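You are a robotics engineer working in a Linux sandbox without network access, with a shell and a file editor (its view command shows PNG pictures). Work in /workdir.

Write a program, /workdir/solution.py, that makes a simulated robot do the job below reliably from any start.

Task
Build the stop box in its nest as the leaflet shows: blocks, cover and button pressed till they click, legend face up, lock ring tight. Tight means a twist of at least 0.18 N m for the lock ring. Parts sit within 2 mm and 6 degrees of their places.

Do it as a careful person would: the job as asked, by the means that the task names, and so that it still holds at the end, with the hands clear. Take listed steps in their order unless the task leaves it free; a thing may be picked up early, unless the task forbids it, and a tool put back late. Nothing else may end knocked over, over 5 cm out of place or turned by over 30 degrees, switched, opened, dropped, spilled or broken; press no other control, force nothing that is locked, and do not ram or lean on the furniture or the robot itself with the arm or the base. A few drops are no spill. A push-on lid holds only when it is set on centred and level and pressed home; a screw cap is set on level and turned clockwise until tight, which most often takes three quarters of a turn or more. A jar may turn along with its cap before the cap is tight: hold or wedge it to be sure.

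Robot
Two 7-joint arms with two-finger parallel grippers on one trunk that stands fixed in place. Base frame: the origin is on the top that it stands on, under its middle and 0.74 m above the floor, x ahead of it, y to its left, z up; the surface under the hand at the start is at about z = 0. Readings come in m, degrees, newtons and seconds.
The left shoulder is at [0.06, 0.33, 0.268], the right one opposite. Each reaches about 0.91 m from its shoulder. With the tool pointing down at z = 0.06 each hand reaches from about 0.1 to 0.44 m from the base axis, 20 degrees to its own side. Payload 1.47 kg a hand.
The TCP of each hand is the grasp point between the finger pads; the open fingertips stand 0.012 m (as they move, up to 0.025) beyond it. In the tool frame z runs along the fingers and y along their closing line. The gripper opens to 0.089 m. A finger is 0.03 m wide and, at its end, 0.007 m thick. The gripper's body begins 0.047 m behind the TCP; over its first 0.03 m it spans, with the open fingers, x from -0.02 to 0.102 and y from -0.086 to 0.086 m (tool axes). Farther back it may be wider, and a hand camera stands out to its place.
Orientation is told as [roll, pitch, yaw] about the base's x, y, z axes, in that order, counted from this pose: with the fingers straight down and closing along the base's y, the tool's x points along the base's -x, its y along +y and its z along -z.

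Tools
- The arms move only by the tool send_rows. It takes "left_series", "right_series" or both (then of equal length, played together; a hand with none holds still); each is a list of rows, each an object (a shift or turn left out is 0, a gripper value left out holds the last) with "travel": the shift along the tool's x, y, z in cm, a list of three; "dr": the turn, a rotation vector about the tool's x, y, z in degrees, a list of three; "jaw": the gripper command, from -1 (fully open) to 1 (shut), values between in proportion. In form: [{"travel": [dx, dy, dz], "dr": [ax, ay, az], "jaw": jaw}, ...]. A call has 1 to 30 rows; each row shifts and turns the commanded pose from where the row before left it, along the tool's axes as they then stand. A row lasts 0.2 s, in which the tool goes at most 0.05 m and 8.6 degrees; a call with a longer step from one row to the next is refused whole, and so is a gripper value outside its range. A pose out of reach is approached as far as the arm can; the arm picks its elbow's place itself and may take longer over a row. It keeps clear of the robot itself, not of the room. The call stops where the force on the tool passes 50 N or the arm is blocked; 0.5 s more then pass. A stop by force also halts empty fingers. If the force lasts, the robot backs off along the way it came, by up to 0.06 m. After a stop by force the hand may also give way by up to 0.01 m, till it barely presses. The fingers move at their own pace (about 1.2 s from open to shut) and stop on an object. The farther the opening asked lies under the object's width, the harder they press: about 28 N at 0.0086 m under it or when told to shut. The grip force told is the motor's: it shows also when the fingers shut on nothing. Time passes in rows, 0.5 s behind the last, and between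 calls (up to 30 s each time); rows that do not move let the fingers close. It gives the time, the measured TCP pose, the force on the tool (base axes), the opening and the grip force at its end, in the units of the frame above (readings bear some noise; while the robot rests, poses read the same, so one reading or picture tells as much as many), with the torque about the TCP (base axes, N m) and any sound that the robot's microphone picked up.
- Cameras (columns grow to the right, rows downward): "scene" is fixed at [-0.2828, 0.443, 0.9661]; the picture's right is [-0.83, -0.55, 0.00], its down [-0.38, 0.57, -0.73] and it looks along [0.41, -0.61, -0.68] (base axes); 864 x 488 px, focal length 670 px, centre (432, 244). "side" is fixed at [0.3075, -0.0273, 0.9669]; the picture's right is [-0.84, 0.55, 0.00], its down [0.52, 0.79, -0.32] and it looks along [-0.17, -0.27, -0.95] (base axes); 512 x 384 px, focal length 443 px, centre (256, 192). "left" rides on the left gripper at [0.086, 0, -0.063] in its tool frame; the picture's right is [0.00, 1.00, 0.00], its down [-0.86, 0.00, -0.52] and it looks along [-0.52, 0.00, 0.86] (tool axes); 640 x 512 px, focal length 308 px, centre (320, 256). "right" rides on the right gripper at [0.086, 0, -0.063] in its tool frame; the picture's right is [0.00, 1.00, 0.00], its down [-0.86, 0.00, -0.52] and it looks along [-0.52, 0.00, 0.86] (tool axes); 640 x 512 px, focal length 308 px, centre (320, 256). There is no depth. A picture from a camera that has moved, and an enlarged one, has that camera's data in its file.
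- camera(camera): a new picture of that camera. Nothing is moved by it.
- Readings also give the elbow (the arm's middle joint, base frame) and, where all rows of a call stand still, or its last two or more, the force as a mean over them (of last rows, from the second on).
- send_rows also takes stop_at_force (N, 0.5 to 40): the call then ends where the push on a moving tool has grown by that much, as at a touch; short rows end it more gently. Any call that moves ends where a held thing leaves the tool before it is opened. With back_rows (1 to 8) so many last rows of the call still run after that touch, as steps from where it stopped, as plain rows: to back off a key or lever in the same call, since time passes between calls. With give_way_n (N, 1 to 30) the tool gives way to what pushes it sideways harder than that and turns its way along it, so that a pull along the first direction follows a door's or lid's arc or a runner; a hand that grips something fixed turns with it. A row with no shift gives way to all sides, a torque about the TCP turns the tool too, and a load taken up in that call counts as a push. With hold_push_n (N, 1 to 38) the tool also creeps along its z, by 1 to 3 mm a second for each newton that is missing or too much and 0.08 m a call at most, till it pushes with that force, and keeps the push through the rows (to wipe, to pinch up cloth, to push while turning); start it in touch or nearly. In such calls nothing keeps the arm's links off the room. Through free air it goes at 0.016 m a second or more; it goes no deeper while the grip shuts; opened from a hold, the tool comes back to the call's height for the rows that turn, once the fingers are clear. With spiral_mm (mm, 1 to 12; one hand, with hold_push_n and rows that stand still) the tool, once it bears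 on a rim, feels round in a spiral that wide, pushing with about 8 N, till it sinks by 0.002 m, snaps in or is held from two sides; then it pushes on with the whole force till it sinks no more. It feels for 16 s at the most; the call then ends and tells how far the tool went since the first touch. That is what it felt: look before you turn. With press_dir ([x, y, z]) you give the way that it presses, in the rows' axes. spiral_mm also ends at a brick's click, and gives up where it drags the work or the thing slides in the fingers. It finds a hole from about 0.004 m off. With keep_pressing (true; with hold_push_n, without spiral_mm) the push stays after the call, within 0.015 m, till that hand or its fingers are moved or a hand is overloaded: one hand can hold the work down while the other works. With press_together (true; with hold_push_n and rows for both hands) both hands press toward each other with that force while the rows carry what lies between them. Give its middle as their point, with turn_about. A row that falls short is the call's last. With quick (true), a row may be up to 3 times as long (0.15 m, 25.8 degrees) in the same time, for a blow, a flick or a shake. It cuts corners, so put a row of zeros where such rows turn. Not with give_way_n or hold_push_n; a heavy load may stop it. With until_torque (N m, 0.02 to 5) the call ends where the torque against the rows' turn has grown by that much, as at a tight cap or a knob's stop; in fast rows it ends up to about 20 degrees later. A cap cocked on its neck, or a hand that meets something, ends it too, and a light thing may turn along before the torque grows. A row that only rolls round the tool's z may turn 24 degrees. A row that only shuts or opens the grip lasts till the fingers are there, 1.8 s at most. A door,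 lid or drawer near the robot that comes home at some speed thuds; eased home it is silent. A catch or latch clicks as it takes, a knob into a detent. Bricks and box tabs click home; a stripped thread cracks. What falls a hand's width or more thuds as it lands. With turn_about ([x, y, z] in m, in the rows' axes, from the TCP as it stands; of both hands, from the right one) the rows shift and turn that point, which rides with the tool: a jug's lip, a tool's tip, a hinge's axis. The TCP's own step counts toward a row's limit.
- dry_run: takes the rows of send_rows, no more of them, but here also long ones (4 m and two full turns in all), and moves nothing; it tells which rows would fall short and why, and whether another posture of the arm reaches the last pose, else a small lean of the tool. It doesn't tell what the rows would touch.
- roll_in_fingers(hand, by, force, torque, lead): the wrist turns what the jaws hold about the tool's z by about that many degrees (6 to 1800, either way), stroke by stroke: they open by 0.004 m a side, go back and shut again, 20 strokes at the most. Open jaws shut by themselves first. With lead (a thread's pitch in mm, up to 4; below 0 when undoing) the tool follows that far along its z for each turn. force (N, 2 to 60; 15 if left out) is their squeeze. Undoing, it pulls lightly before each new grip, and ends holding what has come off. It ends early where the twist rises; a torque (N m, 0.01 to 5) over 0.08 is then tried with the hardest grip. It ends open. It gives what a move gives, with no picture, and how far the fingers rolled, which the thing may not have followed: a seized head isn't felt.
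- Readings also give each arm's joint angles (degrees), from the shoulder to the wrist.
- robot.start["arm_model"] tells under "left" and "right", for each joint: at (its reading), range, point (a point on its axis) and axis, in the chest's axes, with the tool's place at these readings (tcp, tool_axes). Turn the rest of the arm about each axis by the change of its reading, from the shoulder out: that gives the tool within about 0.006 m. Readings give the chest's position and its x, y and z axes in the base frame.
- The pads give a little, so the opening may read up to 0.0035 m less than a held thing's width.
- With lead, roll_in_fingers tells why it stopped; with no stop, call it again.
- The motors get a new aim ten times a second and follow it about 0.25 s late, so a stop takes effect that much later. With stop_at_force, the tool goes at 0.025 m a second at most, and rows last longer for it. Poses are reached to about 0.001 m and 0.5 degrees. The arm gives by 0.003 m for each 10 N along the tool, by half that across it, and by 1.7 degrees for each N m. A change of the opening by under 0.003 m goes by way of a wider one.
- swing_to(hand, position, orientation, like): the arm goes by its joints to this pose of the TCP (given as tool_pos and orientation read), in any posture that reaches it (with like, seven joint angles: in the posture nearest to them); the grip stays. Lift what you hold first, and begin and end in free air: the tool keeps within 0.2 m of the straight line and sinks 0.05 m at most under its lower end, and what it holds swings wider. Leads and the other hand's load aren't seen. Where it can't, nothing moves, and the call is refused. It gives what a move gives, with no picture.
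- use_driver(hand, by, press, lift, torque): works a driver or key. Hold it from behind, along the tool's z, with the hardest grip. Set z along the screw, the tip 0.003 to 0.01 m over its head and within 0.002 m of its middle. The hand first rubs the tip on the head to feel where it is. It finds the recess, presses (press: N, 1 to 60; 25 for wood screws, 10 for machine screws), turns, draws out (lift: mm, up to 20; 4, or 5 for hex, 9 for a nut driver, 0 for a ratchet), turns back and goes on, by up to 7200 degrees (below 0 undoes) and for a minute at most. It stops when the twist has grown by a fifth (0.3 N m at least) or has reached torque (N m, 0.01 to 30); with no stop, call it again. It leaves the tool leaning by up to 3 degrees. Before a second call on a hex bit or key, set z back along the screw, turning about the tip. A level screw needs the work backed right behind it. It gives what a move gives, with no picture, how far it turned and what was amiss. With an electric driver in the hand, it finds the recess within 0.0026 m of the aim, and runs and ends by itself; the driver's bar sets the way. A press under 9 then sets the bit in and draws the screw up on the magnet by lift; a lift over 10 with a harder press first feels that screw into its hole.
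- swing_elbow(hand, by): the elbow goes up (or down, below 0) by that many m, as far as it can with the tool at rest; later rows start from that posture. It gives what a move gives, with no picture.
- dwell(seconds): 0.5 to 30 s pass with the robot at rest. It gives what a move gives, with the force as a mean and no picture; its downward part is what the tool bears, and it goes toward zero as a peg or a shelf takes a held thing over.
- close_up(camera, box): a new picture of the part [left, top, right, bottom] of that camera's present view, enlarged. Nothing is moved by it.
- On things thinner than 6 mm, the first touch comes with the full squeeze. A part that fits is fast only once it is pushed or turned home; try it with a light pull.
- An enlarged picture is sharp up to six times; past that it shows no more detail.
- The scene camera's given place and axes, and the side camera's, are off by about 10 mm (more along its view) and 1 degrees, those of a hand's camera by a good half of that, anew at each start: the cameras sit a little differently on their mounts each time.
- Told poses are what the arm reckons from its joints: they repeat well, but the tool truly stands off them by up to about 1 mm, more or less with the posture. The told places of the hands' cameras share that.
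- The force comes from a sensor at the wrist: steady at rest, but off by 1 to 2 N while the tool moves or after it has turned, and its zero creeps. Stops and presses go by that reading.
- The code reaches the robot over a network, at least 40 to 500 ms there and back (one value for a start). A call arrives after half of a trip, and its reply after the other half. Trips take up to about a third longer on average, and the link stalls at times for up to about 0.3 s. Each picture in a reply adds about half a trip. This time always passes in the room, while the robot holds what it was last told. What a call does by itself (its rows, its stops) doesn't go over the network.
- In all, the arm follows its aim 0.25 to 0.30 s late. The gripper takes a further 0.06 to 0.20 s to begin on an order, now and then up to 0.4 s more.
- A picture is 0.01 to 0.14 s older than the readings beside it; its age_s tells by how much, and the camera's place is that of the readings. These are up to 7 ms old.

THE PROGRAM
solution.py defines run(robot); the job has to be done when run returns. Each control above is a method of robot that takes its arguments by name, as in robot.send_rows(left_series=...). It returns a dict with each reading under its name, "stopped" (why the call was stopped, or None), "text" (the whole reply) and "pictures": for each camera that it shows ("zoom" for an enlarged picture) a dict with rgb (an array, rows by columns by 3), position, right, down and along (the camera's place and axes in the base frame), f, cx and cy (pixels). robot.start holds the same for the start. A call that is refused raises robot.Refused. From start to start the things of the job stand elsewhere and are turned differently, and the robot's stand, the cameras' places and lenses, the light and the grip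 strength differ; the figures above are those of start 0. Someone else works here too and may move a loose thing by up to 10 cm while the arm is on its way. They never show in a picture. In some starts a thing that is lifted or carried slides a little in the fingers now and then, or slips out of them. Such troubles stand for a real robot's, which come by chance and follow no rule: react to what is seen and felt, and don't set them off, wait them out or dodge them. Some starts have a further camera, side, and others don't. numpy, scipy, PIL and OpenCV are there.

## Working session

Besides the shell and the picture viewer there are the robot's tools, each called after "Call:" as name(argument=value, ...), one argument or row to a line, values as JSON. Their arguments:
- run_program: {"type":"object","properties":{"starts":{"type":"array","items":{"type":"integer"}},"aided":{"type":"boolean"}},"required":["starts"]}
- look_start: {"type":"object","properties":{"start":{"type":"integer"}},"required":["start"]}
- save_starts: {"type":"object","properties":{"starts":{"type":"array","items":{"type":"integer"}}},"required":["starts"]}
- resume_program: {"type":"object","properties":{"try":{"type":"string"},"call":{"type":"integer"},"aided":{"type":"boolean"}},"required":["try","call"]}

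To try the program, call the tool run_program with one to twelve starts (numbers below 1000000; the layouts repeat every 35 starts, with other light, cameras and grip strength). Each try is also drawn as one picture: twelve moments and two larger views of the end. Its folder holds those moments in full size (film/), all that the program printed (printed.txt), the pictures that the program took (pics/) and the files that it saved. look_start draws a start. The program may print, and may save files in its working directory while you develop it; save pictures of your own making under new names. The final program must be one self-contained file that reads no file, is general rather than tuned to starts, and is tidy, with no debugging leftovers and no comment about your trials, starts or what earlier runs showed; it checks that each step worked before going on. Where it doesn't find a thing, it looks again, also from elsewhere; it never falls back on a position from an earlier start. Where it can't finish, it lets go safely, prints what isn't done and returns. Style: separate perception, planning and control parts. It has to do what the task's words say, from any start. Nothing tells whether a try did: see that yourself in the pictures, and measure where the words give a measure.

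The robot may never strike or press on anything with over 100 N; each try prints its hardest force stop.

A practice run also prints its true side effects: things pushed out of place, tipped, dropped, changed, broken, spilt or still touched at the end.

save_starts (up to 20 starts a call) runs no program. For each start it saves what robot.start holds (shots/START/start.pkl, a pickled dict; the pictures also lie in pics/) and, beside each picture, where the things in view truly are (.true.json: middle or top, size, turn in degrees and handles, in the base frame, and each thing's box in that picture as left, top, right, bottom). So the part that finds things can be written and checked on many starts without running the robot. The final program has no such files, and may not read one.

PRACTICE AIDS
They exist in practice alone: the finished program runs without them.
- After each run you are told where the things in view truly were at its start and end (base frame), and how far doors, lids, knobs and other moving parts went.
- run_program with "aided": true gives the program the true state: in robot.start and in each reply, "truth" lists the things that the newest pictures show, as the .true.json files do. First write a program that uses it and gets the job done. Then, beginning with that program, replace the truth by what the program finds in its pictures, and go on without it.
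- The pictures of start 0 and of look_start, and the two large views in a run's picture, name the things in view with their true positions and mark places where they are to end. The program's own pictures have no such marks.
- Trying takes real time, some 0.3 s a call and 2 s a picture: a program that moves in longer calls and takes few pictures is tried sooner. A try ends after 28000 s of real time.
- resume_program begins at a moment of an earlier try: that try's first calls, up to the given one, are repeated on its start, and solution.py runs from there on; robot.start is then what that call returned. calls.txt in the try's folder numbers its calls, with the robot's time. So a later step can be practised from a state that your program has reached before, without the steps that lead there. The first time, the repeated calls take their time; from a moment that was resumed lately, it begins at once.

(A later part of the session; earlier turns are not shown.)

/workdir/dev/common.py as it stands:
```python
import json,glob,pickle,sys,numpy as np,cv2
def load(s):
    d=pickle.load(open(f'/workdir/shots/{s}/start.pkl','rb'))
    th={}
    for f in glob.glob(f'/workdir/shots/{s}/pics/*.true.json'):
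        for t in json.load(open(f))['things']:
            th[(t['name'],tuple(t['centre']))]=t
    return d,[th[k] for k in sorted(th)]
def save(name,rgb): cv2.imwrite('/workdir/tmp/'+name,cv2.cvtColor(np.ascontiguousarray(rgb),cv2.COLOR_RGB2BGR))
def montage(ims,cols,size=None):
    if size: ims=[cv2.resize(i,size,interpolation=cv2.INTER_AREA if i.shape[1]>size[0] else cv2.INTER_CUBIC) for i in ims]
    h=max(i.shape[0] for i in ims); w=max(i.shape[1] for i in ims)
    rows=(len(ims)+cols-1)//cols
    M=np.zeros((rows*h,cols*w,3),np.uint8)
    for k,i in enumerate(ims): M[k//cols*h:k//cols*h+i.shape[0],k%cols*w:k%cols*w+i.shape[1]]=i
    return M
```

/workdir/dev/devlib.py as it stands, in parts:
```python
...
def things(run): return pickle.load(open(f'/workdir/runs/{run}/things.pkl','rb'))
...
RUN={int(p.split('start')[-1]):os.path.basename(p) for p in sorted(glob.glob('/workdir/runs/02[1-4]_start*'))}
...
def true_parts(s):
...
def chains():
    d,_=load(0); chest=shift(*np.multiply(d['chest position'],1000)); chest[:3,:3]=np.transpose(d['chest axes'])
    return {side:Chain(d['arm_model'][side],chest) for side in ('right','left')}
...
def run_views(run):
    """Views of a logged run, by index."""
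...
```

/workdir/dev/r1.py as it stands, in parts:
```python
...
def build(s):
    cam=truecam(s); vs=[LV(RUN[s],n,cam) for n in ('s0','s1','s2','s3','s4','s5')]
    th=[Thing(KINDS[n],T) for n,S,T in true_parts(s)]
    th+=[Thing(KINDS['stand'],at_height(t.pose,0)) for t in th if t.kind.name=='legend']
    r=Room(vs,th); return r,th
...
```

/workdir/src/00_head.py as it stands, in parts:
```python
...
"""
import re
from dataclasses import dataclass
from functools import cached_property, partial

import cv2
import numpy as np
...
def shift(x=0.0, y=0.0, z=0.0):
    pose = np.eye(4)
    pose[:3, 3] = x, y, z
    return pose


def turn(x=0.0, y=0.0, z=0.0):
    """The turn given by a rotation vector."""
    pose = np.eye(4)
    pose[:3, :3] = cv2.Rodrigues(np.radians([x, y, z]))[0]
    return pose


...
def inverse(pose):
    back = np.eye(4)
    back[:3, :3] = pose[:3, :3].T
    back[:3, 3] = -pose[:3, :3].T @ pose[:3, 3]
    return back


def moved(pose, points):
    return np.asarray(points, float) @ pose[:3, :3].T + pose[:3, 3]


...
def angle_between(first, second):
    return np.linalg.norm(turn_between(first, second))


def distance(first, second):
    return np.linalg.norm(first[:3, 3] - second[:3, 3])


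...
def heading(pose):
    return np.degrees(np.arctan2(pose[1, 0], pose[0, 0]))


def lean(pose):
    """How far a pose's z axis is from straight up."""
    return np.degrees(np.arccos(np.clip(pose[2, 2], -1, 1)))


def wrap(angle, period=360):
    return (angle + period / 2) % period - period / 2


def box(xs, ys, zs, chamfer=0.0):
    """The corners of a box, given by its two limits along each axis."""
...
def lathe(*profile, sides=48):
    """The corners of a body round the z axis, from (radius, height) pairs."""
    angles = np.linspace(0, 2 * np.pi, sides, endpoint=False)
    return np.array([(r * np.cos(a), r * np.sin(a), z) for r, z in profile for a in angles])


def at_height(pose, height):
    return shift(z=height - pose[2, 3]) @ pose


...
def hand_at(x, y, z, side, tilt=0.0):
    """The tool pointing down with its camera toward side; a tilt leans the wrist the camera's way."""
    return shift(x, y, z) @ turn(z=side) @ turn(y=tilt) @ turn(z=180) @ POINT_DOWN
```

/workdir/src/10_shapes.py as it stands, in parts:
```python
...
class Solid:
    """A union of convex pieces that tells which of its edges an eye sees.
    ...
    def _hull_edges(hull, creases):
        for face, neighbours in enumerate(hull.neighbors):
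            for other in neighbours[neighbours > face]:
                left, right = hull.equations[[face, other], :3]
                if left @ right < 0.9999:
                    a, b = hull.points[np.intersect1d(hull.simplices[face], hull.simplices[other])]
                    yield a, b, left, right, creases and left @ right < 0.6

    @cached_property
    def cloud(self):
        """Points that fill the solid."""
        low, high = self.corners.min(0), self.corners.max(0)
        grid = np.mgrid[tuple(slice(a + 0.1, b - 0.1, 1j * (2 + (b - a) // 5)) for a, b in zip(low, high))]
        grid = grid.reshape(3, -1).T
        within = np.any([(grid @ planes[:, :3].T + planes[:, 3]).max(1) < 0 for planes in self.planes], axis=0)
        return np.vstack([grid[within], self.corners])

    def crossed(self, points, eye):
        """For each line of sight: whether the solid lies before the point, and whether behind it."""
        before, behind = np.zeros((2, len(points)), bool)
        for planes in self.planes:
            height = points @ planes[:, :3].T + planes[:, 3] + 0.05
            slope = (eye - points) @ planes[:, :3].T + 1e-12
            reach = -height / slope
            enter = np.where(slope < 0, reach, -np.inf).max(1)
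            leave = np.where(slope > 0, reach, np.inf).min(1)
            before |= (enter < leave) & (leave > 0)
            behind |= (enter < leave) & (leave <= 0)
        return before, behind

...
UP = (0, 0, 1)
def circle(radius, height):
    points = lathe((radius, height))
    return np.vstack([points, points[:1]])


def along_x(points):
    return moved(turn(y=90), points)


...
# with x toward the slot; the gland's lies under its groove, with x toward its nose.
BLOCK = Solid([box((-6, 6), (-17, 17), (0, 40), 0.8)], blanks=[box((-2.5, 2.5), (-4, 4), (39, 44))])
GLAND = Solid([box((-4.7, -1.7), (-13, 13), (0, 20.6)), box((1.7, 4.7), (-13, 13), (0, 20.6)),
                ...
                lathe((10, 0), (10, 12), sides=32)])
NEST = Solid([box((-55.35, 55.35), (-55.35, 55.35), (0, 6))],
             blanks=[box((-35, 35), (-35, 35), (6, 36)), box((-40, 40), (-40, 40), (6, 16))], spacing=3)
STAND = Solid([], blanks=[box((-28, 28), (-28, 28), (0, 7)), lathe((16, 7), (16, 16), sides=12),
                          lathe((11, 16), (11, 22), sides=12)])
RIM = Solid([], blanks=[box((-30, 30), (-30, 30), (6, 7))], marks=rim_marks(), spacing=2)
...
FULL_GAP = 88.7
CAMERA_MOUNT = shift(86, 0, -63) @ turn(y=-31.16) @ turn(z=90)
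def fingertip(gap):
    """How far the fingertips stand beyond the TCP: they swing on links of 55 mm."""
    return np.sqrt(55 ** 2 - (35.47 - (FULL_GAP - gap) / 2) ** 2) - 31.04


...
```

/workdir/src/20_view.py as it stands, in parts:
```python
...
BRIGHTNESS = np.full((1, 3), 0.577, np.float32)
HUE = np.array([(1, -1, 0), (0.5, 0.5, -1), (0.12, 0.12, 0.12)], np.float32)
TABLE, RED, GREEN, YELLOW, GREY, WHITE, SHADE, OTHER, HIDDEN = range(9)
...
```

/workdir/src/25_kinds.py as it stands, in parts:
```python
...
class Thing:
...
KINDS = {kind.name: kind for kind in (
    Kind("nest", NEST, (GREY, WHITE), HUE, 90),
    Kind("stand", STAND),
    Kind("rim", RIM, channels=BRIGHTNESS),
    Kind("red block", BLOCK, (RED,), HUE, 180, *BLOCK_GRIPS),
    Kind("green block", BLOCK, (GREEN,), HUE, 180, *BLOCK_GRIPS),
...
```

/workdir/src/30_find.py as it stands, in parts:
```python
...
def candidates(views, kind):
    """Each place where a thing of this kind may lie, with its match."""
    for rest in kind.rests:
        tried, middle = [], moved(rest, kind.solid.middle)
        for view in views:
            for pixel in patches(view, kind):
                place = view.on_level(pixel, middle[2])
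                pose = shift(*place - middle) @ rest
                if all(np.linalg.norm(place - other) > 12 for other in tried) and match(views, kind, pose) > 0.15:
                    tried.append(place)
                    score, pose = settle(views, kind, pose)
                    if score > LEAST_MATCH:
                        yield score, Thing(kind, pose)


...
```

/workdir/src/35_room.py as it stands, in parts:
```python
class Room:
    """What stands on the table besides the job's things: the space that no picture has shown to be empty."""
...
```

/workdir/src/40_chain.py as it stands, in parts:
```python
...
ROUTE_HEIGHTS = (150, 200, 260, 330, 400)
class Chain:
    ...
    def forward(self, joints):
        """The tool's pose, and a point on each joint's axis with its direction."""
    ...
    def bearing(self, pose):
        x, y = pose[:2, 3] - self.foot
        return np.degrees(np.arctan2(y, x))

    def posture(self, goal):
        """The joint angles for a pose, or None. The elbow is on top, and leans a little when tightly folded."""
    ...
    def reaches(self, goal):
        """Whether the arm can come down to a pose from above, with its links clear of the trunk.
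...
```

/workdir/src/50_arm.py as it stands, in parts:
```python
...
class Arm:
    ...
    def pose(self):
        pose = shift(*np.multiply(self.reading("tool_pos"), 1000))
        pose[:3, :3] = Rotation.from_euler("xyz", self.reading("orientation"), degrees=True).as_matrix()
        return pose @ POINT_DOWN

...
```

```bash
cd /workdir; python3 - <<'E'
p='src/10_shapes.py'; s=open(p).read()
a=s.index('BLOCK = Solid'); b=s.index('NEST = Solid')
s=s[:a]+'''BLOCK = Solid([box((-6.05, 6.05), (-17.1, 17.1), (0, 40.4), 1.1)], blanks=[box((-2.5, 2.5), (-4, 4), (39, 44))])
GLAND = Solid([box((-4.7, -1.7), (-13.1, 13.1), (0, 20.7)), box((1.7, 4.7), (-13.1, 13.1), (0, 20.7)),
               along_x(lathe((11.65, 4.7), (11.65, 21), sides=6) @ turn(z=30)[:3, :3]) + (0, 0, 10.1),
               along_x(lathe((8.7, 21), (8.7, 26), (3.7, 29.2), sides=32)) + (0, 0, 10.1)],
              blanks=[box((-1.8, 1.8), (-9.7, 9.7), (0, 20.7))], creases=True)
COVER = Solid([box((-34.15, 34.15), (-34.15, 34.15), (5.2, 33.4), 1.5),
               lathe((11.1, 33.4), (11.1, 45.6), (10.1, 47), sides=32)],
              blanks=[lathe((5, 47), (5, 61), sides=12)])
LEGEND = Solid([lathe((28.7, 0), (29.25, 0.55), (29.25, 2.35), (28.7, 2.9), sides=72)])
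RING = Solid([lathe((16.1, 0), (16.1, 10))], marks=[(circle(12.4, 10), UP)],
             bore=(circle(10, 0), circle(10, 10)), creases=True)
BUTTON = Solid([lathe((20.2, 12.5), (20.2, 21.5), (15, 26.5), (8, 27.7), (2, 28), sides=64),
                lathe((10.4, 0), (10.4, 12.5), sides=32)])
'''+s[b:]
open(p,'w').write(s)
E
cd dev; cat > r2.py <<'E'
from devlib import *
ims=[]
for run,s in (('028_start3',3),('028_start10',10),('028_start1',1)):
    V,get=run_views(run); views=[get(i) for i in range(6)]
    th=[Thing(KINDS[n],T) for n,S,T in true_parts(s)]
    th+=[Thing(KINDS['stand'],at_height(t.pose,0)) for t in th if t.kind.name=='legend']
    R=Room(views,th); im=cv2.applyColorMap((R.heights*.85).astype(np.uint8),cv2.COLORMAP_TURBO)[...,::-1]
    im=cv2.resize(im,None,fx=4,fy=4,interpolation=cv2.INTER_NEAREST)
    for t in th: cv2.circle(im,(int((t.pose[1,3]+880)/2),int((t.pose[0,3]+160)/2)),6,(255,255,255),1)
    for t in things(RUN[s]):
        if 'leaflet' in t['name']: cv2.circle(im,(int((t['centre'][1]*1000+880)/2),int((t['centre'][0]*1000+160)/2)),5,(255,0,255),-1)
    ims.append(im[::-1,::-1]); ims.append(cv2.resize(views[4].rgb[::-1,::-1],(600,480)))
save('a.png',cv2.resize(montage(ims[::2]+ims[1::2],3),None,fx=.75,fy=.75,interpolation=cv2.INTER_AREA))
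E
python3 r2.py
```

```text
(no output)
```

View /workdir/tmp/a.png

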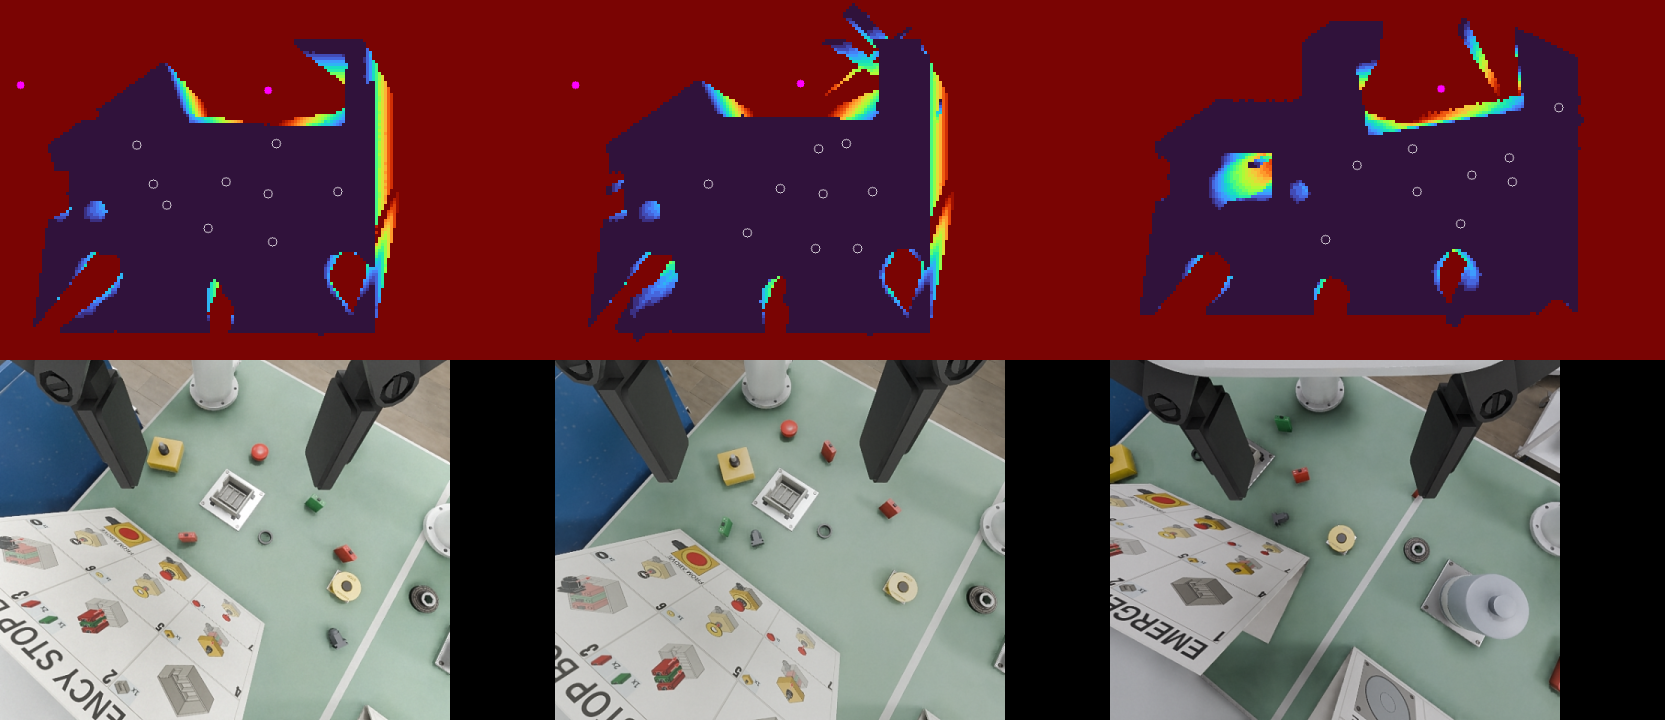

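```bash
cd /workdir; cp -r src tmp/src_028; python3 - <<'E'
p='src/10_shapes.py'; s=open(p).read()
a=s.index('    @cached_property\n    def cloud'); b=s.index('    def crossed')
s=s[:a]+'''    @cached_property
    def cloud(self):
        """Points that fill the solid."""
        points = [self.corners]
        for piece, planes in zip(self.pieces, self.planes):
            steps = [slice(low + 0.1, high - 0.1, 1j * (2 + (high - low) // 5))
                     for low, high in zip(piece.min(0), piece.max(0))]
            grid = np.mgrid[tuple(steps)].reshape(3, -1).T
            points.append(grid[(grid @ planes[:, :3].T + planes[:, 3]).max(1) < 0])
        return np.vstack(points)

'''+s[b:]
s=s.replace('''NEST = Solid([box((-55.35, 55.35), (-55.35, 55.35), (0, 6))],
             blanks=[box((-35, 35), (-35, 35), (6, 36)), box((-40, 40), (-40, 40), (6, 16))], spacing=3)
''','''WALLS = [moved(turn(z=angle), box((31, 34.5), (-34.5, 34.5), (6, 36))) for angle in (0, 90, 180, 270)]
NEST = Solid([box((-55.35, 55.35), (-55.35, 55.35), (0, 6))],
             blanks=[*WALLS, box((-40, 40), (-40, 40), (6, 16))], spacing=3)
''')
open(p,'w').write(s)
E
cat > src/25_kinds.py <<'E'
# ======================================================================================
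# The things of the job
# ======================================================================================

@dataclass
class Grip:
    """How a part is held to fit it: where the fingertips go and to which side the camera stands, in its frame."""
    tips: tuple
    side: float
    width: float

    @property
    def tool(self):
        return hand_at(*self.tips, self.side) @ shift(z=-fingertip(self.width))


@dataclass
class Faces:
    """Two opposite faces by which a part can be moved. Their frame lies midway, with y from one to the other."""
    frame: np.ndarray
    width: float
    size: tuple

    @cached_property
    def points(self):
        x, z = np.mgrid[-0.45:0.45:7j, -0.45:0.45:7j].reshape(2, -1)
        return moved(self.frame, np.c_[x * self.size[0], 0 * x, z * self.size[1]])


def diameters(height, width, size):
    return [Faces(shift(z=height) @ turn(z=angle), width, size) for angle in range(0, 180, 15)]


@dataclass(eq=False)
class Kind:
    """A kind of thing: how it looks and how it is held."""
    name: str
    solid: Solid
    colours: tuple = ()
    channels: np.ndarray = None
    period: int = 0  # the least turn about its z axis that leaves its shape the same; 0 for a round one
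    grips: tuple = ()
    faces: tuple = ()
    supports: tuple = (0,)  # the heights at which it may be laid out

    def period_at(self, pose):
        """The least turn on the table that leaves it the same as it lies."""
        return self.period if abs(pose[2, 2]) > 0.999 else 360

    def alike(self, pose):
        """The poses in which it fills the same space."""
        return [pose @ turn(z=angle) for angle in range(0, 360, self.period or 15)]


@dataclass(eq=False)
class Thing:
    kind: Kind
    pose: np.ndarray
    exact: bool = False  # whether the pose was measured from several sides

    @property
    def middle(self):
        return moved(self.pose, self.kind.solid.middle)

    @property
    def cloud(self):
        return moved(self.pose, self.kind.solid.cloud)


BLOCK_HOLDS = ([Grip((7, 0, 31), 0, 34)],
               [Faces(shift(z=20), 34, (12, 40)), Faces(shift(z=20) @ turn(z=90), 12, (34, 40))])
GLAND_HOLDS = ([Grip((21.5, 0, 3.5), side, 23.1) for side in (180, 0)],
               [Faces(shift(z=10.3), 26, (9, 20)), Faces(shift(8, 0, 10.3) @ turn(x=90), 20.5, (25, 11)),
                Faces(shift(12.2, 0, 10.1) @ turn(z=90), 33.8, (7, 7))])
KINDS = {kind.name: kind for kind in (
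    Kind("nest", NEST, (GREY, WHITE), HUE, 90),
    Kind("stand", STAND),
    Kind("rim", RIM, channels=BRIGHTNESS),
    Kind("red block", BLOCK, (RED,), HUE, 180, *BLOCK_HOLDS),
    Kind("green block", BLOCK, (GREEN,), HUE, 180, *BLOCK_HOLDS),
    Kind("gland", GLAND, (GREY, SHADE), BRIGHTNESS, 360, *GLAND_HOLDS),
    Kind("cover", COVER, (YELLOW,), HUE, 90, [Grip((0, 0, 14), 0, 68)],
         [Faces(shift(z=20) @ turn(z=angle), 68, (40, 26)) for angle in (0, 90)]),
    Kind("legend", LEGEND, (YELLOW,), HUE, 0, [Grip((0, 0, -1.5), 0, 58)], diameters(1.5, 58, (6, 3)), (16, 0)),
    Kind("ring", RING, (GREY, SHADE), BRIGHTNESS, 0, [Grip((0, 0, 3), 0, 32.8)], diameters(5, 32.8, (5, 10))),
    Kind("button", BUTTON, (RED,), HUE, 0, [Grip((0, 0, 10), 0, 39.6)], diameters(17, 39.6, (5, 9))))}


E
python3 - <<'E'
p='/workdir/src/30_find.py'; s=open(p).read()
s=s.replace('''    for rest in kind.rests:
        tried, middle = [], moved(rest, kind.solid.middle)
''','''    for support in kind.supports:
        tried, rest = [], shift(z=support)
        middle = moved(rest, kind.solid.middle)
''')
open(p,'w').write(s)
p='/workdir/src/00_head.py'; s=open(p).read()
s=s.replace("import re\n","import heapq\nimport re\n").replace("from functools import cached_property, partial\n","from functools import cached_property, partial\nfrom itertools import combinations, product\n")
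open(p,'w').write(s)
E
cat > src/45_plan.py <<'E'
STATIONS = [hand_at(x, y, 380, side, tilt) for x, y, side, tilt in (
    (380, -480, -25, -19), (300, -400, -10, -12), (360, -230, 0, 0), (250, -150, 45, -19), (400, -50, 35, -19),
    (340, 60, 20, 0))]
MORE_STATIONS = [hand_at(x, y, 380, side, tilt) for x, y, side, tilt in (
    (200, 120, 70, -19), (340, -520, -20, 0), (200, -520, -60, -19))]
PARKING = {"left": hand_at(290, 523, 380, 40), "right": hand_at(290, -523, 380, -40)}
TILT_LIMITS = -70, 30  # beyond these the wrist or the camera would meet the table
LOWEST_TIP = 0.5


def hand_boxes(opening, width=0, loaded=False):
    """The low and high corners of boxes that fill the hand's half of positive y, as it closes on a width."""
    tip, inner, outer = fingertip(width or opening), width / 2, opening / 2
    return np.array([((-15, inner, tip - 18), (15, outer + 7, tip)),
                     ((-17.5, inner, tip - 44), (17.5, outer + 13, tip - 18)),
                     ((-19, -40, -50), (19, outer + 26, tip - 44)),
                     ((-22, -60, -100), (22, max(outer + 42, 60), -47)),
                     ((-42, -55, -330), (42, 55, -90)),
                     ((0, -22, -125), (104, 22, -55)),
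                     ((100, -22, -125), (118, 22, -70))] + [((-36, -36, 0), (36, 36, 56))] * loaded, float)


def clearance(cloud, tool, boxes):
    """How far a cloud of points stays from the hand, up to 40; negative where it reaches in."""
    local = moved(inverse(tool), cloud)
    local[:, 1] = np.abs(local[:, 1])
    local = local[((local > boxes[:, 0].min(0) - 40) & (local < boxes[:, 1].max(0) + 40)).all(1), None]
    outside = np.maximum(boxes[:, 0] - local, local - boxes[:, 1])
    return np.min(np.linalg.norm(np.maximum(outside, 0), axis=2) + np.minimum(outside.max(2), 0), initial=40)


def lowest_of_hand(tool, width):
    """The height of the fingertips' lowest corner, or of the rest of the hand less a margin."""
    boxes, up = hand_boxes(width + 4, width), tool[2, :3] * (1, 0, 1)
    heights = (boxes * up).min(1).sum(1) - boxes[:, 1, 1] * abs(tool[2, 1])
    return tool[2, 3] + min(heights[0], heights[1] - 2, heights[2:].min() - 5)


def righting_tilt(held, otherwise=0.0):
    """The tilt of the hand that brings a held part nearest to upright, and the lean that is then left."""
    x, y, z = held[:3, 2]
    wanted, middle = np.degrees(np.arctan2(-x, -z)), np.mean(TILT_LIMITS)
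    tilt = np.clip(middle + wrap(wanted - middle) if abs(y) < 0.5 else otherwise, *TILT_LIMITS)
    return tilt, lean(hand_at(0, 0, 0, 0, tilt) @ held)


@dataclass(eq=False)
class Grasp:
    """How a hand takes a part. A final grasp lets it go straight into the box."""
    side: str
    tool: np.ndarray
    width: float
    opening: float
    final: bool
    merit: float

    def above(self, height):
        """The pose from which the fingers come down on both sides of the part."""
        across = self.tool[:3, 1]
        way = UP - across * across[2]
        return shift(*way * height / way[2]) @ self.tool

    def resembles(self, other):
        return self.side == other.side and self.width == other.width and self.final == other.final \
            and distance(self.tool, other.tool) < 15 and angle_between(self.tool, other.tool) < 12


@dataclass
class Load:
    """A part in a hand: its pose in the tool's frame, and the pose at which the tool took it."""
    kind: Kind
    held: np.ndarray
    grasp: Grasp

    def tool_for(self, pose):
        return pose @ inverse(self.held)

    def lowered(self, spot, side):
        """The tool's pose that sets the part down on a spot, as near to upright as it can."""
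        tool = hand_at(0, 0, 0, side, righting_tilt(self.held)[0])
        part = Thing(self.kind, tool @ self.held)
        bottom = min(part.cloud[:, 2].min(), lowest_of_hand(tool, self.grasp.width) - 1)
        return shift(*spot - part.middle[:2], -bottom) @ tool


def final_grasps(thing):
    if lean(thing.pose) < 4:
        for (rank, grip), part in product(enumerate(thing.kind.grips), thing.kind.alike(thing.pose)):
            tool = part @ grip.tool
            tool = shift(z=max(0, LOWEST_TIP - lowest_of_hand(tool, grip.width))) @ tool
            yield Grasp("right", tool, grip.width, grip.width + 15, True, 16 - 4 * rank)


def moving_grasps(thing):
    """Grasps by which a part can be carried to the open table, and be turned upright on the way."""
    for faces in thing.kind.faces:
        frame = thing.pose @ faces.frame
        for across, tilt in product((frame[:3, 1], -frame[:3, 1]), (0, 15, -15, 28, -30, -45, -62)):
            slope = np.degrees(np.arcsin(np.clip(across[2], -1, 1)))
            if abs(slope) < 50:
                side = np.degrees(np.arctan2(across[1], across[0])) + 90
                tool = shift(*frame[:3, 3]) @ turn(z=side) @ turn(x=-slope) @ hand_at(0, 0, 0, 0, tilt)
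                tilt_down, lean_left = righting_tilt(inverse(tool) @ thing.pose)
                merit = -0.2 * abs(tilt) - 0.1 * abs(tilt_down) - 0.2 * abs(slope) \
                    - 0.4 * lean_left - 2 * min(max(lean_left - 6, 0), 10)
                for placed, hold in finger_places(thing, faces, tool, tilt_down):
                    for side, margin in product(("right", "left"), (16, 8)):
                        yield Grasp(side, placed, faces.width, faces.width + margin, False,
                                    merit - 15 * (1 - hold) - 20 * (side == "left") - 0.75 * (16 - margin))


def finger_places(thing, faces, centred, tilt_down):
    """Shifts of a tool from the middle of two faces that keep it off the table, with how well each one holds."""
    points, tip = moved(inverse(centred) @ thing.pose, faces.points), fingertip(faces.width)
    put_down = hand_at(0, 0, 0, 0, tilt_down)
    put_down[2, 3] = -moved(put_down @ inverse(centred) @ thing.pose, thing.kind.solid.corners)[:, 2].min()
    spare = [(lowest_of_hand(tool, faces.width) - least, tool[2]) for tool, least in ((centred, LOWEST_TIP), (put_down, 2))]
    if np.radians(abs(tilt_down)) > 1 and spare[1][0] < -30:
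        return
    for x in (0, 7, -7, 13, -13, 19, -19):
        deepest = min(14 - tip, *((height + x * up[0]) / -up[2] for height, up in spare))
        for z in deepest - np.array([0, 3, 8, 14]):
            depth = np.minimum(14.5 - np.abs(points[:, 0] - x), np.minimum(z + tip + 1 - points[:, 2], points[:, 2] - z - tip + 34))
            hold = np.mean(np.clip(depth / 3, 0, 1)) * max(1, np.prod(faces.size) / 250)
            if hold > 0.15:
                yield centred @ shift(x, 0, z), np.sqrt(min(hold, 1)) - 0.005 * abs(x)


class Planner:
    """Chooses grasps, free places on the table, viewpoints and routes among the things and the room."""

    def __init__(self, chains):
        self.chains = chains
        self.room = Room([], [])
        self.fixed, self.loose = [], []

    def obstacles(self, without=None, around=None):
        things = [thing for thing in self.fixed + self.loose if thing is not without]
        cloud = np.vstack([self.room.cloud, *(thing.cloud for thing in things)])
        return cloud if around is None else cloud[np.linalg.norm(cloud[:, :2] - around[:2], axis=1) < 300]

    def awkwardness(self, side, tool, boxes, cloud):
        """Lack of room round the hand counts most, then a wrist that is wound up."""
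        wound = abs(wrap(self.chains[side].bearing(tool) - heading(tool)))
        room = clearance(cloud, tool, boxes)
        return max(20 - room, 0) + 2 * max(4 - room, 0) + 6 * max(-room, 0) + 0.01 * wound + 0.3 * max(wound - 130, 0)

    def grasp(self, thing, earlier=None, barred=()):
        """The best grasp of a part, or None. One like the earlier one is preferred."""
        cloud, grasps = self.obstacles(thing, thing.middle), [*final_grasps(thing), *moving_grasps(thing)]
        queue = [(-grasp.merit - 6 * bool(earlier and grasp.resembles(earlier)), index, False)
                 for index, grasp in enumerate(grasps)]
        heapq.heapify(queue)
        barred = list(barred)
        while queue:
            cost, index, weighed = heapq.heappop(queue)
            grasp = grasps[index]
            if any(grasp.resembles(other) for other in barred):
                continue
            if not weighed:
                cost += self.awkwardness(grasp.side, grasp.tool, hand_boxes(grasp.opening, grasp.width), cloud)
                heapq.heappush(queue, (cost, index, True))
            elif self.chains[grasp.side].reaches(grasp.tool):
                grasp.cost = cost  #D
                return grasp
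            else:
                barred.append(grasp)
        return None

    def free_place(self, side, load, near):
        """The tool's pose that sets a held part on the open table, where the right hand can take it again."""
        cloud, boxes = self.obstacles(), hand_boxes(load.grasp.opening, load.grasp.width)
        spots = self.room.cells[::2, ::2].reshape(-1, 2)
        reach = np.linalg.norm(spots - self.chains["right"].foot, axis=1)
        spots = spots[(reach > 250) & (reach < 520) & (spots[:, 0] > 180)]
        room = np.minimum(cKDTree(cloud[:, :2]).query(spots)[0],
                          cKDTree(cloud[cloud[:, 2] > 90, :2]).query(spots)[0] - 40)
        merits = np.minimum(room, 85) - 0.05 * np.linalg.norm(spots - near[:2, 3], axis=1)
        options = []
        for spot in spots[np.argsort(-merits)[:200:5]]:
            close, tools = self.obstacles(around=spot), [load.lowered(spot, angle) for angle in range(0, 360, 20)]
            for cost, index in sorted((self.awkwardness(side, tool, boxes, close), i) for i, tool in enumerate(tools)):
                if self.chains[side].reaches(tools[index]):
                    options.append((cost, tools[index]))
                    break
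            if options and options[-1][0] < 8:
                break
        return min(options, key=lambda option: option[0], default=(0, None))[1]

    def viewpoints(self, point, away, count):
        """Poses from which the right hand looks at a point from different sides, about that far away if it can."""
        cloud, boxes, options = self.obstacles(around=point), hand_boxes(FULL_GAP), []
        for (more, tilt), side in product(((0, -8), (60, 0), (120, -25), (140, 25)), range(0, 360, 30)):
            tool = hand_at(*point, side, tilt) @ shift(z=-away - more)
            cost = self.awkwardness("right", tool, boxes, cloud)
            if cost < 10 and self.chains["right"].posture(tool) is not None and self.chains["right"].reaches(tool):
                sight = (tool @ CAMERA_MOUNT)[:3, 3] - point
                options.append((cost + 0.05 * more, tool, sight / np.linalg.norm(sight)))

        def merit(choice):
            apart = min(np.linalg.norm(first[2] - second[2]) for first, second in combinations(choice, 2))
            return 50 * min(apart, 0.6) - np.mean([option[0] for option in choice])

        best = max(combinations(options, count), key=merit, default=options)
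        return sorted((option[1] for option in best),
                      key=lambda tool: wrap(heading(tool) - self.chains["right"].bearing(tool)))

    def route(self, side, start, goal, gap, loaded):
        """Poses to swing through from above one pose to above another, or None.

        They are as low as the things allow, and step aside from a tall one before the hand turns.
        """
        chain, cloud, boxes, options = self.chains[side], self.obstacles(), hand_boxes(gap, loaded=loaded), []

        def aside(pose):
            ways = pose[:2, 3] - cloud[cloud[:, 2] > min(pose[2, 3], 250), :2]
            way = ways[np.linalg.norm(ways, axis=1).argmin()]
            return shift(*90 * way / (np.linalg.norm(way) + 1e-6)) @ pose

        for height in ROUTE_HEIGHTS:
            first, last = (at_height(pose, max(height, pose[2, 3])) for pose in (start, goal))
            tall = cloud[cloud[:, 2] > height - 110]
            for stops in ([], [aside(first)], [aside(last)], [aside(first), aside(last)]):
                poses = [first, *stops, last]
                postures = [chain.posture(pose) for pose in poses]
                if all(joints is not None for joints in postures):
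                    rooms = [clearance(tall, chain.forward(joints)[0], boxes) for a, b in zip(postures, postures[1:])
                             for joints in np.linspace(a, b, 2 + int(np.abs(b - a).max() / 4))]
                    if min(rooms) >= min(25, max(min(rooms[0], rooms[-1]) - 4, 8)):
                        return poses
                    options.append((min(rooms) - 0.01 * height - len(stops), poses))
        return max(options, key=lambda option: option[0], default=(0, None))[1]


E
cat dev/p1.py
```

```text
from devlib import *
from multiprocessing import Pool
from r1 import build
import time
ORDER=['red block','green block','red block','gland','cover','legend','ring','button']
def one(s):
    r,th=build(s); P=Planner(chains()); P.room=r
    P.fixed=[t for t in th if t.kind.name in('nest','stand')]; P.loose=[t for t in th if t not in P.fixed]
    N=P.fixed[0].pose; out=[]; t0=time.time(); here=hand_at(*N[:2,3],130,90)
    for n in ORDER:
        t=[x for x in P.loose if x.kind.name==n][0]
        for k in range(3):
            g=P.grasp(t)
            if g is None: out.append(n+':NONE'); break
            c=clearance(P.obstacles(t),g.tool,hand_boxes(g.grip.opening,g.grip.width)); tilt=180-lean(g.tool)
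            h=P.route(g.side,here,shift(z=55)@g.tool,g.grip.opening,False) if g.side=='right' else 0
            tag='%s(%d,%d) c%d h%d'%(n[:3],*t.pose[:2,3],c,h)
            if g.final:
                h2=P.route('right',g.tool,hand_at(*N[:2,3],130,90),g.grip.width,True)
                if c<8 or h>200 or h2>200 or k: out.append(tag+'/%d'%h2)
                break
            P.loose.remove(t); L=Load(t.kind,g.grip,inverse(g.tool)@g.part,g.part); pose=P.free_place(g.side,L)
            out.append(tag+' %s tilt%d w%d ->'%(g.side[0].upper(),round(tilt),g.grip.width))
            t=Thing(t.kind,pose); P.loose.append(t)
        P.loose.remove(t)
    return s,out,time.time()-t0
if __name__=='__main__':
    for s,out,t in Pool(2).map(one,[int(a) for a in sys.argv[1:]]): print(s,'%.0fs'%t,' | '.join(out).replace('-> |','->'))
```

```bash
cd /workdir/dev; cat > p1.py <<'E'
from devlib import *
from multiprocessing import Pool
from r1 import build
import time
ORDER=['red block','green block','red block','gland','cover','legend','ring','button']
def rt(r): return 'X' if r is None else '%d%s'%(r[0][2,3],'+'*(len(r)-2))
def one(s):
    r,th=build(s); P=Planner(chains()); P.room=r
    P.fixed=[t for t in th if t.kind.name in('nest','stand')]; P.loose=[t for t in th if t not in P.fixed]
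    N=P.fixed[0].pose; out=[]; t0=time.time(); here=hand_at(*N[:2,3],130,90)
    for n in ORDER:
        t=[x for x in P.loose if x.kind.name==n][0]
        for k in range(3):
            g=P.grasp(t)
            if g is None: out.append(n+':NONE'); break
            c=clearance(P.obstacles(t),g.tool,hand_boxes(g.opening,g.width)); tilt=180-lean(g.tool)
            h=rt(P.route(g.side,here if g.side=='right' else PARKING['left'],g.above(55),g.opening,False))
            tag='%s(%d,%d) c%d h%s'%(n[:3],*t.pose[:2,3],c,h)
            if g.final:
                h2=rt(P.route('right',g.above(55),hand_at(*N[:2,3],130,90),g.width,True))
                if c<5 or h[0]>'2' or h2[0]>'2' or k>1: out.append(tag+'/%s'%h2)
                break
            P.loose.remove(t); L=Load(t.kind,inverse(g.tool)@t.pose,g); tool=P.free_place(g.side,L,t.pose)
            out.append(tag+'/%s %s t%d w%d'%(rt(P.route(g.side,g.above(55),shift(z=30)@tool,g.width,True)),g.side[0].upper(),round(tilt),g.width))
            t=Thing(t.kind,tool@L.held); P.loose.append(t)
        P.loose.remove(t)
    return s,out,time.time()-t0
if __name__=='__main__':
    for s,out,t in Pool(2).map(one,[int(a) for a in sys.argv[1:]],1): print(s,'%.0fs'%t,' | '.join(out))
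E
OMP_NUM_THREADS=1 python3 p1.py $(seq 0 34)
```

```text
0 3s red(422,-380) c21 h150/150 R t0 w12 | but(166,-233) c40 h150/150 R t15 w39
1 7s gre(203,-336) c37 h150/150 R t15 w34 | gla(403,-206) c2 h260+/260 | cov(512,-597) c9 h260+/400 R t45 w68
2 5s but(489,-424) c24 h150+/400 R t15 w39
3 3s red(416,-138) c22 h150/150+ R t28 w12
4 4s red(212,-321) c21 h150/150 R t15 w34 | gre(418,-182) c35 h150+/150+ R t0 w12 | gla(464,-306) c27 h150+/400 R t45 w33
5 3s gla(147,-169) c30 h150/150 R t15 w33 | but(194,-246) c27 h150/150 R t15 w39
6 4s gre(187,-250) c21 h150/150 R t15 w12 | but(203,-612) c19 h150/400 R t15 w39
7 2s but(231,-373) c21 h150/150 R t15 w39
8 2s red(199,-244) c34 h150/150 R t15 w12 | gla(208,-440) c23 h150/150 R t15 w33
9 3s 
10 3s gre(416,-178) c4 h260/150 | but(137,-207) c38 h150/150 R t15 w39
11 3s red(236,-253) c38 h150/150 R t0 w12 | red(164,-340) c17 h150/400 R t28 w34
12 3s red(217,-388) c24 h150/150 R t15 w12 | rin(128,-477) c34 h150/150 R t15 w32
13 3s red(171,-247) c29 h150/150 R t15 w34 | cov(216,-340) c26 h150/150 R t15 w68
14 3s gre(83,-172) c35 h150/150 R t15 w34 | cov(188,-303) c36 h150/150+ R t15 w68
15 1s gla(308,-207) c22 h150/150 R t0 w26
16 5s cov(252,-291) c23 h150/150 R t0 w68 | but(62,-200) c20 h150/150 R t28 w39
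17 4s red(225,-389) c27 h150/150 R t15 w34 | cov(182,-293) c40 h150/150 R t15 w68
18 7s red(477,-145) c2 h260/260 | gre(516,23) c31 h330/400 | red(197,-240) c39 h150/150 R t15 w12 | gla(193,-296) c21 h150/150 R t28 w33 | rin(206,-371) c21 h150/150 R t15 w32
19 6s red(172,-370) c28 h150/150+ R t30 w12 | but(238,-627) c20 h150/400 R t15 w39
20 4s red(233,-324) c29 h150/150 R t15 w12 | gre(202,-228) c40 h150/150 R t15 w34 | red(433,-251) c20 h150/150 R t0 w12 | gla(182,-366) c24 h150/150 R t28 w26
21 2s red(210,-404) c40 h150/150 R t15 w12
22 4s red(169,-454) c40 h150/150 R t15 w12 | gla(224,-376) c18 h150/150 R t15 w33
23 7s red(381,-468) c25 h150+/260+ R t15 w12
24 3s but(212,-249) c40 h150/150 R t15 w39
25 2s cov(212,-294) c32 h150/150 R t15 w68
26 2s gla(218,-398) c30 h150/150 R t15 w33
27 5s gre(103,5) c2 h150/200 | red(-19,169) c40 h150/150 R t45 w34 | cov(84,-166) c29 h150/150 R t15 w68
28 4s red(187,-281) c20 h150/150 R t28 w34 | gre(454,-228) c25 h150/150+ R t0 w12 | red(164,-213) c40 h150/150 R t15 w34 | gla(240,-305) c19 h150/150 R t15 w33
29 2s cov(240,-252) c24 h150/150 R t15 w68
30 4s red(76,-161) c37 h150/200 R t15 w12 | but(164,-247) c26 h150/150 R t15 w39
31 6s gre(54,136) c40 h150/150 R t15 w12 | cov(96,-211) c20 h150/150 R t15 w68 | but(187,-354) c25 h150/330 R t28 w39
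32 2s gla(189,-295) c33 h150/150 R t15 w33
33 5s gre(123,-239) c30 h150/400 R t28 w12 | gla(469,-434) c21 h150+/400 R t45 w33 | rin(196,-293) c40 h150/150 R t15 w32
34 4s gre(183,-335) c22 h150/150 R t15 w12 | red(471,-183) c17 h150/150+ R t28 w12 | but(412,-398) c4 h150+/150+
```

```bash
cd /workdir/dev; cat > p2.py <<'E'
from p1 import *
for s,n,xy in ((6,'button',(203,-612)),(11,'red block',(164,-340)),(2,'button',(489,-424)),(33,'green block',(123,-239)),(18,'green block',(516,23))):
    r,th=build(s); P=Planner(chains()); P.room=r
    P.fixed=[t for t in th if t.kind.name in('nest','stand')]; P.loose=[t for t in th if t not in P.fixed]
    t=min(P.loose,key=lambda t:np.linalg.norm(t.pose[:2,3]-xy)); g=P.grasp(t); P.loose.remove(t)
    L=Load(t.kind,inverse(g.tool)@t.pose,g); tool=P.free_place(g.side,L,t.pose) if not g.final else hand_at(*P.fixed[0].pose[:2,3],100,90)
    print(s,n,g.tool[:3,3],heading(g.tool),'->',tool[:3,3],heading(tool),180-lean(tool))
    ch=P.chains['right']; cloud=P.obstacles()
    for h in ROUTE_HEIGHTS:
        a,b=[ch.posture(at_height(p,h)) for p in (g.tool,tool)]
        if a is None or b is None: print(h,a,b); continue
        print(h,a.round(),b.round(),np.round([clearance(cloud[cloud[:,2]>h-110],ch.forward(j)[0],hand_boxes(g.width,loaded=True)) for j in np.linspace(a,b,10)]))
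E
OMP_NUM_THREADS=1 python3 p2.py
```

```text
6 button [ 206.93 -601.77   30.87] 69.0 -> [ 202.96 -544.     30.87] -7.2642320016351e-15 14.999999999999972
150 [ -55.  -33.    0.  163.  -18.   43. -111.] [-47. -29.  -0. 156. -12.  63. -41.] [-1.  8. 17. 19. 22. 26. 30. 38. 40. 40.]
200 [ -54.  -38.    0.  158.  -16.   53. -114.] [-47. -33.   0. 151. -11.  73. -42.] [-1.  8. 17. 20. 23. 26. 31. 38. 40. 40.]
260 [ -53.  -41.    0.  149.  -14.   64. -117.] [-46. -35.  -0. 142. -11.  84. -44.] [-1.  8. 17. 24. 25. 28. 32. 39. 40. 40.]
330 [ -52.  -41.   -0.  138.  -13.   75. -119.] [-46. -35.   0. 131. -11.  95. -46.] [-1.  8. 17. 27. 37. 40. 40. 40. 40. 40.]
400 [ -52.  -38.   -0.  125.  -13.   86. -120.] [-45. -32.   0. 117. -11. 105. -47.] [40. 40. 40. 40. 40. 40. 40. 40. 40. 40.]
11 red block [ 163.49 -340.04   46.73] 4.999999999999992 -> [ 303.52 -511.82   46.73] -20.000000000000004 28.0
150 [  3. -49.  -3. 168.  -4.  89.  -3.] [-32.  -3.  -0. 133.  -6.  78. -10.] [-4. 13. 34. 40. 40. 40. 40. 40. 40. 40.]
200 [  0. -52.  -0. 161.  -2.  99.  -5.] [-32.  -7.   0. 128.  -6.  86. -10.] [-4. 12. 33. 40. 40. 40. 40. 40. 40. 40.]
260 [  0. -52.   0. 151.  -2. 109.  -5.] [-32. -10.  -0. 121.  -6.  96. -11.] [-4. 13. 33. 40. 40. 40. 40. 40. 40. 40.]
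330 [  0. -50.  -0. 138.  -2. 119.  -5.] [-32. -11.  -0. 111.  -6. 107. -12.] [-4. 12. 35. 40. 40. 40. 40. 40. 40. 40.]
400 [  1. -45.  -0. 124.  -3. 129.  -6.] [-32.  -9.   0.  97.  -6. 119. -13.] [40. 40. 40. 40. 40. 40. 40. 40. 40. 40.]
2 button [ 479.23 -428.98   30.87] -153.00000000000003 -> [ 417.9  -501.2    30.87] 79.99999999999999 14.999999999999972
150 [-17.  -7.   0. 142.  18.  35. 123.] [-19.  -9.   0. 142. -21.  47. -85.] [ 4.  4. 16. 26.  6. -8. -9. -6. 23. 40.]
200 [-17. -13.   0. 139.  15.  44. 126.] [-18. -14.   0. 137. -18.  55. -88.] [ 4.  4. 17. 26.  6. -8. -8. -6. 23. 40.]
260 [-18. -16.   0. 132.  13.  54. 128.] [-18. -17.  -0. 131. -16.  65. -91.] [ 4.  4. 21. 28. 24. 17. 12. 13. 25. 40.]
330 [-19. -18.   0. 122.  12.  66. 131.] [-17. -18.  -0. 120. -15.  77. -94.] [ 4.  4. 20. 34. 36. 40. 40. 40. 40. 40.]
400 [-19. -17.   0. 110.  11.  77. 133.] [-16. -17.   0. 108. -15.  88. -96.] [40. 40. 40. 40. 40. 40. 40. 40. 40. 40.]
33 green block [ 123.42 -227.05   42.49] 87.99999999999999 -> [ 213.98 -117.64   42.49] 59.999999999999986 28.0
150 [ 74. -46.  -1. 166.  -8.  87. -12.] [ 56. -10.  -0. 141.  -2.  78.  -3.] [ 7. 20. 36. 40. 40. 40. 40. 40. 40. 40.]
200 [ 73. -49.   0. 160.  -7.  97. -14.] [ 56. -14.  -0. 136.  -2.  87.  -4.] [ 7. 21. 36. 40. 40. 40. 40. 40. 40. 40.]
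260 [ 74. -50.  -0. 150.  -7. 107. -15.] [ 56. -17.   0. 128.  -2.  97.  -4.] [ 7. 21. 36. 40. 40. 40. 40. 40. 40. 40.]
330 [ 74. -48.  -0. 138.  -7. 117. -16.] [ 56. -18.  -0. 117.  -2. 108.  -4.] [ 7. 21. 36. 40. 40. 40. 40. 40. 40. 40.]
400 [ 74. -43.  -0. 124.  -8. 127. -17.] [ 56. -16.   0. 104.  -2. 120.  -5.] [40. 40. 40. 40. 40. 40. 40. 40. 40. 40.]
18 green block [513.95  16.31  54.36] -107.00000000000003 -> [ 333. -365.  100.] 89.99999999999999 0.0
150 [ 37.  23.  -0.  99.  -0.  57. 144.] [ -7. -34.   0. 161.   0.  53. -97.] [ 32. -11. -31. -23. -21. -20.  -9.  38.  40.  40.]
200 [ 37.  21.  -0.  95.  -0.  65. 144.] [ -7. -39.  -0. 155.   0.  64. -97.] [ 32. -10. -18. -13.  -7.  -7.   4.  40.  40.  40.]
260 [ 37.  19.  -0.  87.  -0.  74. 144.] [ -7. -41.   0. 146.  -0.  74. -97.] [ 35.   6. -17.  -7.  11.  40.  40.  40.  40.  40.]
330 [ 37.  20.  -0.  75.  -0.  85. 144.] [ -7. -40.  -0. 135.  -0.  86. -97.] [40.  6.  1.  9. 16. 40. 40. 40. 40. 40.]
400 [ 37.  25.  -0.  55.  -0. 100. 144.] [ -7. -37.  -0. 121.  -0.  96. -97.] [40. 40. 40. 40. 40. 40. 40. 40. 40. 40.]
```

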